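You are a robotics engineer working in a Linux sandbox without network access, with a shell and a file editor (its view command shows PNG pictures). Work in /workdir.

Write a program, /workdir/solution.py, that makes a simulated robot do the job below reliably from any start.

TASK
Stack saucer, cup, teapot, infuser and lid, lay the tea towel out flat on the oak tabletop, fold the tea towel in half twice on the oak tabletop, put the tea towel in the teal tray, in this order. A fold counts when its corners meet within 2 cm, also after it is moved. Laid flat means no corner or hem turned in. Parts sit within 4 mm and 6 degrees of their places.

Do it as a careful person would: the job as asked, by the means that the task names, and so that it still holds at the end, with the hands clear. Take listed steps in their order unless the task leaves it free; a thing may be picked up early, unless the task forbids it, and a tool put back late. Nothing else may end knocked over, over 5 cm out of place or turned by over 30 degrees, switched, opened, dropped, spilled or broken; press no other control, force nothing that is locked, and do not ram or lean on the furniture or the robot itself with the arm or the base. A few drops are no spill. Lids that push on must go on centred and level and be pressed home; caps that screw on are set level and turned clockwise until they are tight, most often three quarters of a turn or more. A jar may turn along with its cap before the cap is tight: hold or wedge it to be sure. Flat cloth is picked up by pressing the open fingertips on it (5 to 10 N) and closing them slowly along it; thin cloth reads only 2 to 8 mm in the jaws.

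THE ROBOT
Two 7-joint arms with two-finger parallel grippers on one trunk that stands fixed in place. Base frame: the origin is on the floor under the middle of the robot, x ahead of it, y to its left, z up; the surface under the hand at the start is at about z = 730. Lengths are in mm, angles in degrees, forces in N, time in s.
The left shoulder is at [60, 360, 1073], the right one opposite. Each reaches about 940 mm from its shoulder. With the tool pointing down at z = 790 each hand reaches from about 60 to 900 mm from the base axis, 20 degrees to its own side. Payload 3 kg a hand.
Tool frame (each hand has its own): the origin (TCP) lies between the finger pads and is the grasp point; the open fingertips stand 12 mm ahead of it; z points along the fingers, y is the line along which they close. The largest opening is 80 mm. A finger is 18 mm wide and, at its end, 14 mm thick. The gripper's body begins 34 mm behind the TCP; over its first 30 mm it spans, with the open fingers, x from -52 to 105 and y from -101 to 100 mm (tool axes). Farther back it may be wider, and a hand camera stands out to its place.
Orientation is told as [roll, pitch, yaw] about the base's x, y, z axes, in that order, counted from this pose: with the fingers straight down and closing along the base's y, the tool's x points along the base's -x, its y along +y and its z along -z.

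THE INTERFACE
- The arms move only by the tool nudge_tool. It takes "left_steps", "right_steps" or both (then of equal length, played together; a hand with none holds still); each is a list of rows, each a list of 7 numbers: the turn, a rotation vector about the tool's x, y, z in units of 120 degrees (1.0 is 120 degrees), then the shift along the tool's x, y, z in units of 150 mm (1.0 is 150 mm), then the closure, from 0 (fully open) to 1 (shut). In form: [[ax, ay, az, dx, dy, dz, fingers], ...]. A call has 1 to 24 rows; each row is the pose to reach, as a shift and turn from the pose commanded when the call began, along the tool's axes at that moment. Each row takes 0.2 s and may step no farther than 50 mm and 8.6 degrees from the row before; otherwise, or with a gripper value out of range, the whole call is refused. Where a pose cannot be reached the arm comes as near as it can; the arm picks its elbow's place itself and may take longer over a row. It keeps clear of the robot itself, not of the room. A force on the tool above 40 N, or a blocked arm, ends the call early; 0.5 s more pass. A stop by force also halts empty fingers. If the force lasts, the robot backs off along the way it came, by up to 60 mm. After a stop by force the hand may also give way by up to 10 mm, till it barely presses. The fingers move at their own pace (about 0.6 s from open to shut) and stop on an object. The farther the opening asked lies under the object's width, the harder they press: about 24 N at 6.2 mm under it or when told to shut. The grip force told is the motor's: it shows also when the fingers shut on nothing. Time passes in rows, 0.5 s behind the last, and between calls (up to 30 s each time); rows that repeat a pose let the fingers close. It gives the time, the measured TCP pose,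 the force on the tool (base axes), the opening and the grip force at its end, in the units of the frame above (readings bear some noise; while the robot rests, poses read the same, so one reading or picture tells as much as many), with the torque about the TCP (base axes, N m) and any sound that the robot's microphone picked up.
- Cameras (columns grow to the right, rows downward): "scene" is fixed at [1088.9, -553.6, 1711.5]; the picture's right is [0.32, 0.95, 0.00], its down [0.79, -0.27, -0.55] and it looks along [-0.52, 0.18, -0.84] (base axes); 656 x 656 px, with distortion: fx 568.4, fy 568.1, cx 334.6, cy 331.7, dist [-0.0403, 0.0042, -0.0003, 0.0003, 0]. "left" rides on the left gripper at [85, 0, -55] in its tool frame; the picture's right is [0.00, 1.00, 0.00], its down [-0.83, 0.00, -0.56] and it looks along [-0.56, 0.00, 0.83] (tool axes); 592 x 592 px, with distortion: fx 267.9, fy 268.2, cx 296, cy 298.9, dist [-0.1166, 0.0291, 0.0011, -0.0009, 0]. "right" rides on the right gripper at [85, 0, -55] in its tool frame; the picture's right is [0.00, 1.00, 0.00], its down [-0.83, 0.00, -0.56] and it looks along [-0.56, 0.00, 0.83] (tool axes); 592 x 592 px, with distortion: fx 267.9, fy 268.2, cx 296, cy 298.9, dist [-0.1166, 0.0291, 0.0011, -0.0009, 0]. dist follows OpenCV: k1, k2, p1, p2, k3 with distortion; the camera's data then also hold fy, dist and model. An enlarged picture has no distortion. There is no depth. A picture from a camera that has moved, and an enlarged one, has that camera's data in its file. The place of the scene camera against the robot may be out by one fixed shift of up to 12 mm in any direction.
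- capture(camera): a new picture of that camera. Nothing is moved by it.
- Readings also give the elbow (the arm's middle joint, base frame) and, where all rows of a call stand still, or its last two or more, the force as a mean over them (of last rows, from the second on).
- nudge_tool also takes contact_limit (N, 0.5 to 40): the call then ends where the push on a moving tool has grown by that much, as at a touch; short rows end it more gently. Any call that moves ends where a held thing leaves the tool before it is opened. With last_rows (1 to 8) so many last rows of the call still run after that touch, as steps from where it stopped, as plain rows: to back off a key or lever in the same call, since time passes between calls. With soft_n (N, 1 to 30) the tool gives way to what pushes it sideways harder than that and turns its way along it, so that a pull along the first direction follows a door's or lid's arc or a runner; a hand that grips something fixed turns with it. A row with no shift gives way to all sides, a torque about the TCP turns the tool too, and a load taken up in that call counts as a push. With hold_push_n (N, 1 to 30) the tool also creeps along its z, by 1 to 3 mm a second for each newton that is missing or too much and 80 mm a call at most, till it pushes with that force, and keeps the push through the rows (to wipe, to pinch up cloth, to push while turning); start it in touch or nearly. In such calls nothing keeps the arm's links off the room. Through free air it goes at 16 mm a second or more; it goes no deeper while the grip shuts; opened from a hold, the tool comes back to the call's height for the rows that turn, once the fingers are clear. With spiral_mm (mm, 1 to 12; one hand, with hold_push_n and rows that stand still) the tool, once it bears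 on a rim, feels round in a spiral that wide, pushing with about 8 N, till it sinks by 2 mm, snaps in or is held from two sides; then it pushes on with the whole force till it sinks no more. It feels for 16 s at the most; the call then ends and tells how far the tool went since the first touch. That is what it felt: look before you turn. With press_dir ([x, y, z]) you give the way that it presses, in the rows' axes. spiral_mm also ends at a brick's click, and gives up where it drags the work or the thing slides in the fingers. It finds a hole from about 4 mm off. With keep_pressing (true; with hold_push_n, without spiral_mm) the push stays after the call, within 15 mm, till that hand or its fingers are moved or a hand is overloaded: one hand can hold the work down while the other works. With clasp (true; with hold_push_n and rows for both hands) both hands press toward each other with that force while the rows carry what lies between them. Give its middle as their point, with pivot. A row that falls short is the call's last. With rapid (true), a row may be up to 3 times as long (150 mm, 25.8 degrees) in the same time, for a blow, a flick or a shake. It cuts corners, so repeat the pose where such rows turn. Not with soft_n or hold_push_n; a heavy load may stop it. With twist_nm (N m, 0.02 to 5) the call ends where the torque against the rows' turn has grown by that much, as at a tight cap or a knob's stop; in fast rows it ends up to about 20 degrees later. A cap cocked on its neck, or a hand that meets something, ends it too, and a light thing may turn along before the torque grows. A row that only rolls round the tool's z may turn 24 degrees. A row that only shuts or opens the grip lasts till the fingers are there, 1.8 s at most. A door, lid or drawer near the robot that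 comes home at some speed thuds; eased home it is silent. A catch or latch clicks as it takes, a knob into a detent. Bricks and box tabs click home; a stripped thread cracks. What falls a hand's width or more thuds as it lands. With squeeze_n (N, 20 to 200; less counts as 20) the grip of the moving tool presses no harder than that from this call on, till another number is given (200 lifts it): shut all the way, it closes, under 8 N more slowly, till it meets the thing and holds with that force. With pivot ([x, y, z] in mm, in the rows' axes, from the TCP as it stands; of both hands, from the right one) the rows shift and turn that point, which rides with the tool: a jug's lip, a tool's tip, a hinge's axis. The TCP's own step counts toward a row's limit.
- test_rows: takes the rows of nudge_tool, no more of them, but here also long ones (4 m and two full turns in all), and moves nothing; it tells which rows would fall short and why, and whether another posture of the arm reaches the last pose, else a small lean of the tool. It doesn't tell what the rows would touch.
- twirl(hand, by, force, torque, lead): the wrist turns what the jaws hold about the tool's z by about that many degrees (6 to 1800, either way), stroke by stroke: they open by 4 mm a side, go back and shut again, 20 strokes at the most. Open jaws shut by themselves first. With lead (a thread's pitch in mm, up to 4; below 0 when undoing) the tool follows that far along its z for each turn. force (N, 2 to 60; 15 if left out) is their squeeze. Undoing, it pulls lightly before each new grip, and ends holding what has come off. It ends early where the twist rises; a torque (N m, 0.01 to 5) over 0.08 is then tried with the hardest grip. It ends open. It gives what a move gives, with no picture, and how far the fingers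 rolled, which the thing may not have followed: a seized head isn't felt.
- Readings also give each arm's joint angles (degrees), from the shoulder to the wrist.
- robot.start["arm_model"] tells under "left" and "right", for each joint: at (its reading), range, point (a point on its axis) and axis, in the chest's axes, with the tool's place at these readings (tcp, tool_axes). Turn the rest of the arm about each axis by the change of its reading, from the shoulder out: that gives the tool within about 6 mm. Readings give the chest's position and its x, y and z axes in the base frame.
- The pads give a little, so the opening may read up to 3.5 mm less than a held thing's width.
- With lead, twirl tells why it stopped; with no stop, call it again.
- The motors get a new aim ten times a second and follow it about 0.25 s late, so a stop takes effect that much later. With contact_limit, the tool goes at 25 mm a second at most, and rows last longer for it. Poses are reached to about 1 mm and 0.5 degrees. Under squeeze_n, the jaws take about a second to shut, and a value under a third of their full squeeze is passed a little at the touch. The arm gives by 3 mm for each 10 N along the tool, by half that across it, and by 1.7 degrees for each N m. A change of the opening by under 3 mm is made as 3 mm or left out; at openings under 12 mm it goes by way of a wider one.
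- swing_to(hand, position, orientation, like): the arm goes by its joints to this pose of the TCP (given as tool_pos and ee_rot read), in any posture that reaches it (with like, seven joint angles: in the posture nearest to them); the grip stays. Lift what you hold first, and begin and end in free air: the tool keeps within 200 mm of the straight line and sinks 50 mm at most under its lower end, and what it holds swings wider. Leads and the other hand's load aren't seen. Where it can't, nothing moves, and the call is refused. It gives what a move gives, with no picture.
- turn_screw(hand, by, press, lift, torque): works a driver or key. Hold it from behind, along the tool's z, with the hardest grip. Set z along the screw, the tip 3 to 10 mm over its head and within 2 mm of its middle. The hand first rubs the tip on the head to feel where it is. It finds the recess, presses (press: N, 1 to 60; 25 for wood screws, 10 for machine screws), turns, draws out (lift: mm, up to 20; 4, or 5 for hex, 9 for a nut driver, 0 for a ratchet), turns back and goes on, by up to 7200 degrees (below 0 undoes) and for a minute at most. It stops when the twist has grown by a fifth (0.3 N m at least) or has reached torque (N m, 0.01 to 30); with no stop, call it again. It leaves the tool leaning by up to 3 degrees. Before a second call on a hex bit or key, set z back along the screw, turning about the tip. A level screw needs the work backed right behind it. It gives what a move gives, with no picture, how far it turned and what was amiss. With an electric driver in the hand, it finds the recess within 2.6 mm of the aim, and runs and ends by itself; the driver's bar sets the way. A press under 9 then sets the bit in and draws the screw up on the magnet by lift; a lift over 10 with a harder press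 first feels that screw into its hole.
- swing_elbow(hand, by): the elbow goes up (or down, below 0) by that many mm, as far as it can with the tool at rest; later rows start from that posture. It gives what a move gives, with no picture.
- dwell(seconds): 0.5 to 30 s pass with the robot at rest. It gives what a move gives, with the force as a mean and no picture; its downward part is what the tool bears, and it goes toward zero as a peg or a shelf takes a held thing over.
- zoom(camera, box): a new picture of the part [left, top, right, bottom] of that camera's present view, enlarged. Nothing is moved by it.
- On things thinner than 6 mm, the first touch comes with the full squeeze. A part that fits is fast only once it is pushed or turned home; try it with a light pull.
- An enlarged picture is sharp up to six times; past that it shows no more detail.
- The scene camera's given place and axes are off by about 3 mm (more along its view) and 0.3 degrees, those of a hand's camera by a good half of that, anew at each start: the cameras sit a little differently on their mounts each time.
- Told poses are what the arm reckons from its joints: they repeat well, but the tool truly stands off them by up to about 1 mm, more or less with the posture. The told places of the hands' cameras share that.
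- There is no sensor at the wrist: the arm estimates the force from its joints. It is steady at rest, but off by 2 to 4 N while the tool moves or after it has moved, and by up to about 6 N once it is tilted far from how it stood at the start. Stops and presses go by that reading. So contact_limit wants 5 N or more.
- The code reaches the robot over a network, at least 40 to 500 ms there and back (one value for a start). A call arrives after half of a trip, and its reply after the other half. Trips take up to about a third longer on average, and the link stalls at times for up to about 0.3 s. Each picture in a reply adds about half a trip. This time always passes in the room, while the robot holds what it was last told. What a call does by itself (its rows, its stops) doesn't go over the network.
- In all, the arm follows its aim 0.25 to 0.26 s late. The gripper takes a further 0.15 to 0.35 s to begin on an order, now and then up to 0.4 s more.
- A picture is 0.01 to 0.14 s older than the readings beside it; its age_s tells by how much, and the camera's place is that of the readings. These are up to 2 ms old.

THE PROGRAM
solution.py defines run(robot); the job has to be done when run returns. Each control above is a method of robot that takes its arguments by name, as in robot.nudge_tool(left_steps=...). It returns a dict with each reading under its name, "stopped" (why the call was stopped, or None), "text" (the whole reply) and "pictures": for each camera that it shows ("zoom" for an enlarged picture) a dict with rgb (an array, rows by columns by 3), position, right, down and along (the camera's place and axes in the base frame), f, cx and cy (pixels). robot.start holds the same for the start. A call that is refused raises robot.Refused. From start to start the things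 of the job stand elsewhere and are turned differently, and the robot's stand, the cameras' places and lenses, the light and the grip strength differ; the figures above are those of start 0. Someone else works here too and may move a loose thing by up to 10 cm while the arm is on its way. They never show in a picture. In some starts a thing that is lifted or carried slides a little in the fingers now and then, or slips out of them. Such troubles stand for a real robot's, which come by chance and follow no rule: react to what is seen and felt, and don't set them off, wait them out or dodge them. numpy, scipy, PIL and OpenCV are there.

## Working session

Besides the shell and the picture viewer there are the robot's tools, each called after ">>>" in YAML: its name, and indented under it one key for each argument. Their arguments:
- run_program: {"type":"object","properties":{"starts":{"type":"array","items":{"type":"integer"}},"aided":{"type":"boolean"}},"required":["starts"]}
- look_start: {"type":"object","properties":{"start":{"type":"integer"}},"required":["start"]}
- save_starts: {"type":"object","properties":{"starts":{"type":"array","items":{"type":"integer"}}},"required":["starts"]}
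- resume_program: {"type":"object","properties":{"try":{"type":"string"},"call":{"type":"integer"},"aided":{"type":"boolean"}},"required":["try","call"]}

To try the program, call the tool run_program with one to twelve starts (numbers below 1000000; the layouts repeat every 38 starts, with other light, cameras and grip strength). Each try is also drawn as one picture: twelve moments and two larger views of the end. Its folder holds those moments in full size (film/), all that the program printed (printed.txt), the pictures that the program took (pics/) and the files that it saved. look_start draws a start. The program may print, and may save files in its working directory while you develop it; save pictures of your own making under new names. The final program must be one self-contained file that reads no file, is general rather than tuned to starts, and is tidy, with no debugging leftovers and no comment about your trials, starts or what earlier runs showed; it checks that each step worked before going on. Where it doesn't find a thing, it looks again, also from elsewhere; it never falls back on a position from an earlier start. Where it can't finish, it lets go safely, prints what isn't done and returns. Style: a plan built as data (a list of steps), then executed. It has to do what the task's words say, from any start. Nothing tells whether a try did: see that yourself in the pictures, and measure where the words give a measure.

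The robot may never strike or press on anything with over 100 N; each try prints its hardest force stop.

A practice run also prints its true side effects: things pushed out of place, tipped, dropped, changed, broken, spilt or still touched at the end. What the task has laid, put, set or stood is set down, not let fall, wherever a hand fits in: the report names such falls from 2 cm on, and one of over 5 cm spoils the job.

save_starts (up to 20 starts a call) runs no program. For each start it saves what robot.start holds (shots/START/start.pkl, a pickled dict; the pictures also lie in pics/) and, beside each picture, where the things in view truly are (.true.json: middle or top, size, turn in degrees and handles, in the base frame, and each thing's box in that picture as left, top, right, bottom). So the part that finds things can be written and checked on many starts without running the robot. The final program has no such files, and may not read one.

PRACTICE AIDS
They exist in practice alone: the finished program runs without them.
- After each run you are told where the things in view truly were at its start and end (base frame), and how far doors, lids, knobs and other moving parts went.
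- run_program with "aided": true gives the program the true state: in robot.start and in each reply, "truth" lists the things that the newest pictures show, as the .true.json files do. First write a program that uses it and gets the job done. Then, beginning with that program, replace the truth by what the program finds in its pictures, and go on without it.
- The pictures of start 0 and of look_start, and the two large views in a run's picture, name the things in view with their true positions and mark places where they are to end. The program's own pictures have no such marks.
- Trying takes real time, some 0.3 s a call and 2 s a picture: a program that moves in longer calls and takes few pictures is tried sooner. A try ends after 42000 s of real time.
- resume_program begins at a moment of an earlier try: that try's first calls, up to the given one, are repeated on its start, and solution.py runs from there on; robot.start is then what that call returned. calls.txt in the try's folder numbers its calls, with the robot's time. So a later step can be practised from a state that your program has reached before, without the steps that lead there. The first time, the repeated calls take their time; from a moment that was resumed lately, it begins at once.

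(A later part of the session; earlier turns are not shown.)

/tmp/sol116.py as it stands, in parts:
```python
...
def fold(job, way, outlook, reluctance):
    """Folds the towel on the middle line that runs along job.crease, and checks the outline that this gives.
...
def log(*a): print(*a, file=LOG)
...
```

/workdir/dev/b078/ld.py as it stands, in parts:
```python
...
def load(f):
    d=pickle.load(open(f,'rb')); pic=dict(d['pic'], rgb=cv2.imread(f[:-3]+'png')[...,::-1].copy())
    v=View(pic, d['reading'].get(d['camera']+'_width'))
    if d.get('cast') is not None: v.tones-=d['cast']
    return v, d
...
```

View /workdir/view/b.png

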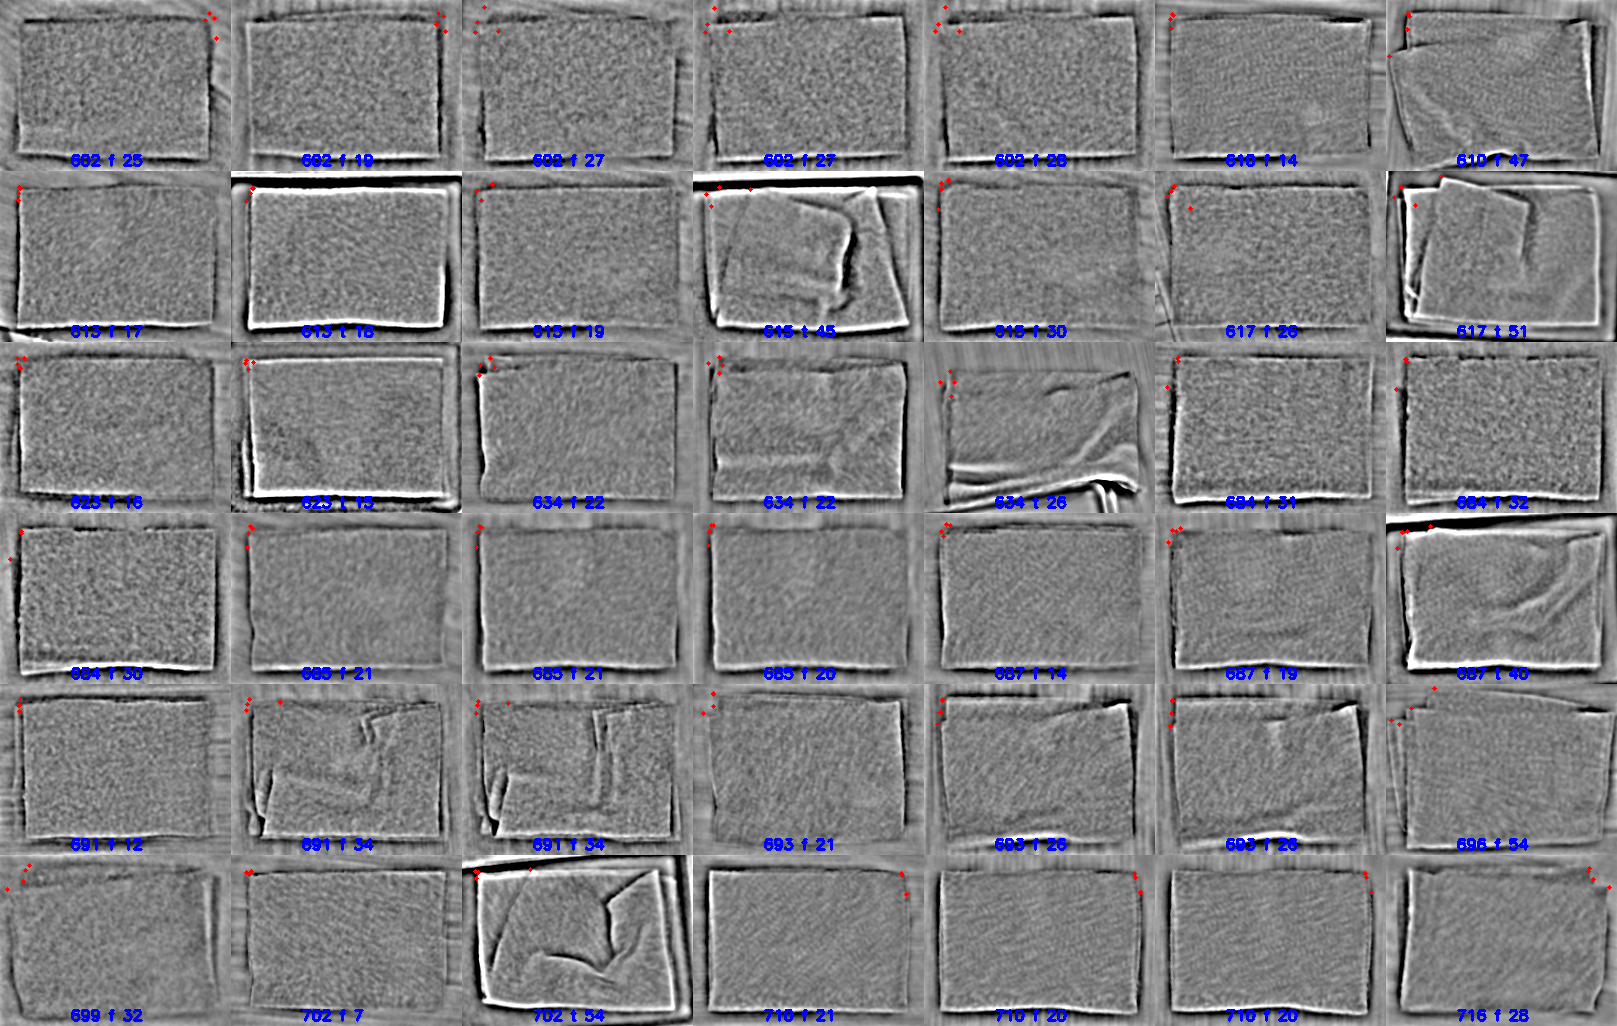

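```bash
cd /workdir; cat > /tmp/pw.py <<'E'
import pickle,numpy as np
from scipy import ndimage
out=pickle.load(open('/tmp/pk.pkl','rb')); R=[]
for o in out:
    a,b=(o['size']/2-[16,16]).astype(int); a=min(a,60); b=min(b,90)
    x=((o['ims'][0]+o['ims'][1])/2)[85-a:85+a-8,115-b:115+b]
    m=[np.percentile(np.abs(ndimage.gaussian_filter(x,s)-ndimage.gaussian_filter(x,3*s,mode='nearest')),99.5)*1000 for s in (1.5,2.2)]
    w=np.array([139.,200.]); ok=np.all(np.abs(o['size']-w)<=(11.5,15)) and o['dents'][0].max()<=14 and o['dents'][1]<=12
    if ok: R.append((m[1],'%s/%s %s sp%d w%d/%d sz%d,%d d%d/%d b%d'%(o['run'][:3],o['run'][-3:],o['kind'][0],o['sp'],*m,*o['size'],o['dents'][0].max(),o['dents'][1],o['blunt'].max())))
R.sort()
for i in range(0,len(R),3): print(' | '.join('%-44s'%r[1] for r in R[i:i+3]))
E
python /tmp/pw.py; sed -n 471,630p dev/towel.py
```

```text
072/640 f sp16 w15/15 sz145,203 d7/4 b5      | 072/634 t sp19 w16/16 sz139,199 d5/3 b5      | 072/640 f sp18 w15/17 sz146,203 d9/6 b10    
072/640 f sp17 w14/17 sz148,200 d6/4 b9      | 072/640 f sp18 w15/18 sz147,201 d7/4 b9      | 116/710 f sp21 w18/19 sz143,202 d7/4 b6     
072/640 t sp10 w16/19 sz144,200 d3/2 b3      | 116/710 f sp20 w18/20 sz142,201 d6/4 b7      | 116/691 f sp12 w23/20 sz143,196 d7/5 b5     
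116/710 f sp20 w18/20 sz142,201 d6/3 b7      | 116/687 f sp14 w19/20 sz144,201 d7/5 b7      | 072/609 f sp12 w22/21 sz143,198 d6/4 b7     
072/640 f sp18 w17/22 sz148,205 d10/7 b9     | 072/634 f sp18 w20/22 sz143,200 d6/4 b6      | 072/609 f sp15 w24/22 sz148,199 d7/5 b6     
072/609 f sp13 w24/22 sz143,203 d5/3 b5      | 072/640 f sp21 w18/22 sz148,204 d8/6 b8      | 072/617 f sp42 w22/23 sz148,203 d12/9 b15   
116/685 f sp21 w20/23 sz143,198 d5/2 b5      | 072/617 f sp43 w22/25 sz146,205 d7/5 b11     | 072/617 f sp42 w22/25 sz147,203 d12/8 b15   
072/620 f sp19 w20/25 sz148,204 d12/8 b13    | 113/579 f sp11 w22/25 sz142,196 d5/3 b5      | 113/579 f sp46 w23/26 sz145,198 d5/3 b7     
072/617 f sp29 w23/26 sz145,204 d10/7 b13    | 116/702 f sp7 w24/26 sz141,199 d7/4 b5       | 072/640 f sp21 w20/26 sz148,204 d9/6 b8     
072/617 f sp30 w24/26 sz145,204 d8/5 b8      | 072/617 f sp41 w23/26 sz144,206 d9/6 b13     | 116/685 f sp20 w21/26 sz142,199 d4/3 b5     
072/617 f sp43 w22/27 sz148,203 d11/8 b14    | 116/684 f sp32 w30/27 sz142,204 d8/5 b10     | 113/579 t sp11 w23/27 sz140,198 d13/9 b14   
072/634 f sp15 w21/27 sz145,200 d6/4 b6      | 113/571 f sp12 w22/27 sz143,199 d5/3 b6      | 113/615 f sp19 w25/27 sz143,202 d7/4 b8     
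072/615 f sp23 w24/27 sz142,201 d5/4 b4      | 113/617 f sp26 w27/27 sz144,200 d5/3 b6      | 113/634 f sp22 w24/27 sz146,199 d10/6 b10   
072/609 t sp14 w26/28 sz143,203 d4/2 b4      | 116/685 f sp21 w22/28 sz142,199 d4/2 b4      | 113/579 f sp44 w26/29 sz147,202 d6/5 b10    
113/613 t sp18 w28/29 sz142,202 d6/4 b7      | 072/608 t sp13 w26/29 sz142,201 d4/2 b4      | 113/579 f sp46 w27/29 sz146,202 d6/4 b9     
113/602 f sp27 w28/29 sz146,199 d7/5 b8      | 116/684 f sp30 w31/29 sz142,204 d7/5 b10     | 113/623 f sp16 w29/30 sz142,201 d6/4 b5     
072/608 t sp12 w23/30 sz143,202 d7/4 b7      | 113/602 f sp19 w30/30 sz149,197 d9/6 b6      | 113/602 f sp27 w28/30 sz148,199 d7/6 b9     
116/684 f sp31 w30/30 sz142,204 d7/6 b10     | 072/610 f sp22 w21/30 sz146,201 d9/6 b12     | 113/615 f sp30 w25/30 sz144,200 d5/3 b5     
072/617 f sp30 w23/30 sz146,204 d11/8 b13    | 072/615 t sp15 w25/31 sz142,201 d3/4 b4      | 072/623 f sp33 w29/31 sz146,203 d9/6 b12    
113/602 f sp25 w30/32 sz145,196 d8/6 b6      | 113/602 f sp28 w29/32 sz149,199 d8/6 b9      | 113/613 f sp17 w26/32 sz142,199 d5/3 b4     
072/611 t sp14 w22/32 sz145,200 d4/2 b3      | 072/608 f sp15 w25/32 sz142,200 d4/3 b5      | 072/610 f sp23 w22/32 sz147,201 d9/7 b12    
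116/693 f sp21 w24/32 sz148,200 d8/6 b10     | 072/623 f sp33 w27/32 sz146,204 d9/7 b12     | 072/623 f sp33 w28/33 sz145,204 d9/6 b11    
072/623 f sp31 w29/33 sz145,206 d11/8 b12    | 113/610 f sp14 w21/34 sz146,198 d8/6 b6      | 072/608 f sp13 w25/35 sz143,201 d7/5 b7     
072/610 f sp24 w22/35 sz148,201 d9/7 b12     | 072/611 f sp20 w24/35 sz148,203 d10/6 b10    | 072/610 f sp22 w23/36 sz146,202 d9/6 b12    
113/571 t sp16 w25/37 sz145,201 d8/5 b7      | 113/623 t sp15 w31/38 sz141,201 d5/3 b5      | 116/687 f sp19 w26/38 sz139,199 d6/4 b6     
072/611 f sp20 w25/40 sz149,202 d10/7 b11    | 116/693 f sp26 w30/40 sz143,198 d8/6 b7      | 113/610 f sp47 w39/44 sz145,204 d12/9 b13   
072/611 f sp15 w32/48 sz145,202 d6/4 b7      | 113/634 f sp22 w35/49 sz142,197 d7/6 b6      | 116/691 f sp34 w52/54 sz140,197 d11/7 b10   
116/693 f sp26 w41/56 sz142,196 d8/6 b6      | 116/687 t sp40 w45/57 sz141,199 d5/3 b9      | 116/691 f sp34 w65/71 sz138,197 d12/8 b11   
113/617 t sp51 w61/72 sz142,202 d13/9 b11    | 072/634 t sp36 w78/90 sz147,195 d9/7 b8      | 116/702 t sp54 w91/99 sz139,198 d10/7 b9    
113/615 t sp45 w139/190 sz147,203 d11/9 b10 


def set_down_cloth(job):
    """Opens the hands, after laying whatever cloth they hold on the free part of the table."""
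    holders = sorted((hand for hand in HANDS if job.holds(hand)), key=lambda hand: spare_reach(hand, job.table.at(-100.0, 0.0, 50.0)))
    release(job, [hand for hand in HANDS if hand not in holders[-1:] and job.rig.gap[hand] < OPEN], OPEN)
    for hand in holders[-1:]:
        with suppress(Stuck):
            job.park(other(hand))
        ends = job.table.grid(200.0, 120.0, 20.0)[:, :, None]
        yaws = yaw_of(job.rig.aim[hand][1]) + np.array([0.0, -60.0, 60.0])
        stages = [{hand: (ends + job.table.u * u + UP * h, yaws)} for u, h in ((160.0, 470.0), (150.0, 330.0), (0.0, 35.0))]
        costs = sum(stage_cost(job, stage) for stage in stages) + norm(ends - job.table.at(-150.0, -20.0)) / 5.0
        costs += lacking(clear_of_china(job, ends), 130.0) + lacking(-job.table.outside(TABLE_HALF, ends), 80.0)
        lift = raised(job, [hand], 300.0)

        def legs_of(index):
            return legs_through(job, [lift] + [candidate(index, costs.shape, stage) for stage in stages])

        with suppress(Failed):
            job.rig.play(legs_of(choose(job, "set the towel down", costs, legs_of)), step=35.0, persist=4)
        job.towel = at_height(job.rig.aim[hand][0], TABLE_Z) + job.table.u * 80.0
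        release(job, [hand], OPEN)


def short_edges(outline):
    """Pairs of square corners, with costs, that lie a short edge apart on a towel that is mostly open."""
    pairs = []
    for a, b in combinations(outline.tips(), 2):
        flaws = abs(norm(a.point - b.point) - TOWEL[1]), abs(a.angle - 90.0), abs(b.angle - 90.0)
        depth = abs(np.cross(unit(a.point - b.point), outline.middle - a.point)[2])
        if outline.area > 0.65 * TOWEL.prod() and flaws[0] < 40.0 and max(flaws[1:]) < 22.0 and depth > 145.0:
            pairs.append((sum(flaws) / 2.0, a, b))
    return pairs


def leave_diagonal(job, keeper, lays, costs):
    """From both hands on a diagonal, gets to a short edge, by way of a long one if the other corner lies covered.

    Gives the hand that still has a corner which was taken in the air, if any.
    """
    lay = lay_trailing(job, BY_DIAGONAL, keeper, lays, costs)
    job.winding = winding(keeper, lay.side)
    places = {edge: next_corner(lay, BY_DIAGONAL, hand) for edge, hand in zip(TOWEL, (other(keeper), keeper))}
    if take_next_corner(job, keeper, places) == TOWEL[1]:
        return keeper
    second, lays, costs = plan_trailing(job, BY_LONG_EDGE, {other(keeper)})
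    lay = lay_trailing(job, BY_LONG_EDGE, second, lays, costs)
    take_next_corner(job, second, {TOWEL[1]: next_corner(lay, BY_LONG_EDGE, second)})
    return keeper if second == keeper else None


def take_short_edge(job):
    """From the towel in one hand or both, gets to both holding the ends of a short edge. Gives what leave_diagonal gives."""
    holder = max((hand for hand in HANDS if job.holds(hand)), key=lambda hand: hand in job.cornered)
    for count in range(4):
        taker = other(holder)
        if job.holds(taker):
            hand_over(job, holder)
        else:
            release(job, [taker] if job.rig.gap[taker] < OPEN else [], OPEN)
            job.park(taker)
        if job.rig.twisted(taker):
            job.park(taker)
        length, holder = take_lowest_corner(job, holder, (-70.0, 0.0, 70.0)[job.rounds % 3]), taker
        if length > 410.0 - 10.0 * count:
            keeper, lays, costs = plan_trailing(job, BY_DIAGONAL, job.cornered)
            if keeper in job.cornered or count:
                return leave_diagonal(job, keeper, lays, costs)
    raise Failed("the towel did not hang open")


def far_edge(job, outline):
    """The same for the far end of a towel that is nearly flat. Spread by that end, it is turned over."""
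    frame, size = outline.box(job.table.angle)
    tips = []
    for side in (-1.0, 1.0):
        point = outline.rim[np.argmin(norm(outline.rim - frame.at(size[0] / 2, side * size[1] / 2)))]
        middle = point - frame.u * 30.0 - frame.v * side * 14.0
        tips.append(Tip(point, 90.0, [(abs(skew) / 3.0, middle, frame.angle + 90.0 + skew) for skew in np.arange(-40.0, 41.0, 20.0)]))
    nearly_flat = outline.area > 0.8 * TOWEL.prod() and size[0] > size[1] and norm(tips[0].point - tips[1].point) > 215.0
    return [(0.0, *tips)] * bool(nearly_flat)


def take_far_edge(job):
    """Pinches the far corners of a towel that is nearly flat, after sliding it nearer if they are out of reach."""
    pairs, (frame, _) = far_edge(job, job.outline), job.outline.box(job.table.angle)
    u, v, _ = job.table.local(frame.centre)
    if not pairs or u < FLAT_AT - 40.0:
        return take_two(job, pairs)
    if take_two(job, pairs, 90.0):
        return True
    job.towel = job.table.at(FLAT_AT - 65.0, np.clip(0.0, v - 25.0, v + 25.0))
    slide(job, [(x / 5.0, frame.at(x - 100.0, 0.0), frame.angle) for x in (0.0, 50.0, 100.0)], job.towel - frame.centre)
    job.outline = see_towel(job)
    return take_two(job, far_edge(job, job.outline))


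def open_out(job):
    """One round of getting a short edge into the hands and spreading the towel by it."""
    job.rounds, keeper = job.rounds + 1, None
    if len(job.free_hands()) < 2:
        keeper = take_short_edge(job)
    elif not (job.respread < 2 and take_far_edge(job) or job.respread == 0 and take_two(job, short_edges(job.outline))):
        job.respread = 0
        take_anywhere(job, job.outline)
        keeper = take_short_edge(job)
    spread(job, keeper)
    draw_onto_table(job)


def stroke_out(job, corner, inward, depth):
    """Strokes a corner that is turned up so far outward with shut fingers, and presses it down."""
    start, stroke = corner + inward * (2.0 * depth + 35.0), -inward * (depth + 35.0)
    posts, ways = job.posts(), [(0.0, start, heading(inward) + yaw) for yaw in (0.0, 90.0)]
    poses = reachable(job, [(cost + pressing_cost(job, hand, poses[hand][0] + stroke, poses[hand][1], 0.0, posts), poses)
                            for hand in HANDS for cost, poses in press_poses(job, hand, ways, 0.0)], 0.0)
    (hand, (p, _)), = poses.items()
    touch_down(job, poses, 0.0)
    job.rig.move(hand, (p + UP * 3.5,), (p + UP * 3.5 + stroke,), step=10.0)
    bear(job, poses, 9.0)
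    release(job, [hand], 0.0)


def lies_flat(job, strokes=1):
    """Looks from right above and tells whether the towel lies flat on the tabletop, after stroking out small flaws at corners."""
    job.outline = see_towel(job, closely=True)
    frame, size = job.outline.box(job.table.angle)
    (corners, deepest), blunt = job.outline.dents(frame, size), job.outline.bluntness(frame, size)
    note('flat', job.table.local(frame.centre), frame.angle - job.table.angle, size, corners, deepest, blunt, 'towel')
    on_top = job.table.outside(TABLE_HALF, job.outline.rim).max() < 6.0 and clear_of_trays(job, job.outline.rim).min() > -6.0
    if not on_top or np.any(size < TOWEL - 6.0) or corners.max() > 40.0:
        return False
    flaws = np.flatnonzero((blunt > 12.0) | (corners > 18.0))
    if not (strokes and len(flaws)):
        return not len(flaws) and deepest < 13.0
    for i in flaws:
        signs = np.array(list(product((-1.0, 1.0), repeat=2))[i])
        with suppress(Stuck):
            stroke_out(job, frame.at(*signs * size / 2), unit(frame.centre - frame.at(*signs)), corners[i] + 3.0); miss(job, 'stroked')
    return lies_flat(job, strokes - 1)


def lay_flat(job):
    """Opens the towel out once, from however it lies or hangs, and checks it."""
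    stuck = sum(isinstance(failure, Stuck) for failure in job.failures[-2:]) == 2
    if stuck or len(job.failures) > 3 or job.crease is not None:
        job.crease = None
        set_down_cloth(job)
    if len(job.free_hands()) == 2:
        job.failures.clear()
        release(job, [hand for hand in HANDS if job.rig.gap[hand] < OPEN], OPEN)
        job.outline = job.outline or see_towel(job)
    open_out(job)
    if not lies_flat(job):
        raise Failed("a corner or hem of the towel is turned in")
```

```bash
cd /workdir; python - <<'E'
import glob,re
for f in sorted(glob.glob('/workdir/runs/11[3-6]_*/log.txt')):
    on=False; s=''
    for l in open(f):
        if '> STEP' in l:
            if on and s: print(f[14:26].replace('_start','/'),s)
            on='half again' in l; s=''
        m=re.search(r'> pinch (\S+) \(\((\S+) \S+\) \((\S+) ',l)
        if on and m: s+=' %s%.1f,%.1f'%('P' if float(m[1])<1 else 'T',float(m[2]),float(m[3]))
        m=re.search(r'MISS fold.*max (\d+)',l)
        if on and m: s+=' sp'+m[1]
E
grep -n squeeze dev/stack.py dev/tea.py | head -3
```

```text
113/571  P2.9,2.6 T2.3,2.4 P3.3,8.8
113/571  P4.1,2.8 T6.3,4.3 sp12
113/578  P4.6,5.2
113/579  P3.4,4.6 sp11
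113/579  P4.2,2.3 T3.8,4.2 sp46
113/602  P2.7,5.1 T2.4,3.5 P3.8,4.6 sp25
113/602  P3.8,3.5 sp27
113/610  P2.8,3.1 T6.6,4.5 sp14
113/610  P3.1,2.4 T2.4,3.1 P3.1,3.1
113/613  P3.1,13.6 T4.3,4.0 sp17
113/615  P3.4,2.2 T3.5,2.4 P4.6,2.9
113/615  P5.0,2.6 T3.8,2.4 P3.5,4.5 sp19
113/615  P3.5,2.2 T3.7,2.2 P3.5,4.6 sp30
113/617  P3.4,6.1 sp26
113/623  P3.3,2.2 T7.4,3.0 sp16
113/623  P0.0,2.2 T2.2,3.7 P3.3,4.4
113/634  P5.4,4.6 sp22
113/634  P4.3,4.8 sp141
116/684  T2.5,4.1 T4.5,4.2 sp31
116/685  T2.7,2.7 T3.5,3.2 sp21
116/687  T3.0,3.0 sp14
116/687  T3.2,2.2 T3.5,2.5 P6.0,2.5 T3.5,2.2 P3.8,2.5
116/691  T4.1,2.4 T4.3,2.4 P4.9,4.6 sp12
116/693  T3.9,2.3 T4.4,2.8 P6.2,4.6 sp21
116/696  T6.4,2.2 T3.2,3.2 sp54
116/699  T3.5,3.9 sp32
116/702  T3.6,3.4 sp7
116/702  T3.6,2.3 T4.4,2.3 P6.0,2.5 T3.6,2.3 P4.5,2.3
116/710  T5.5,3.8 sp21
116/716  T4.5,7.0 sp28
116/716  T2.2,2.6 T3.5,7.0 sp122
```

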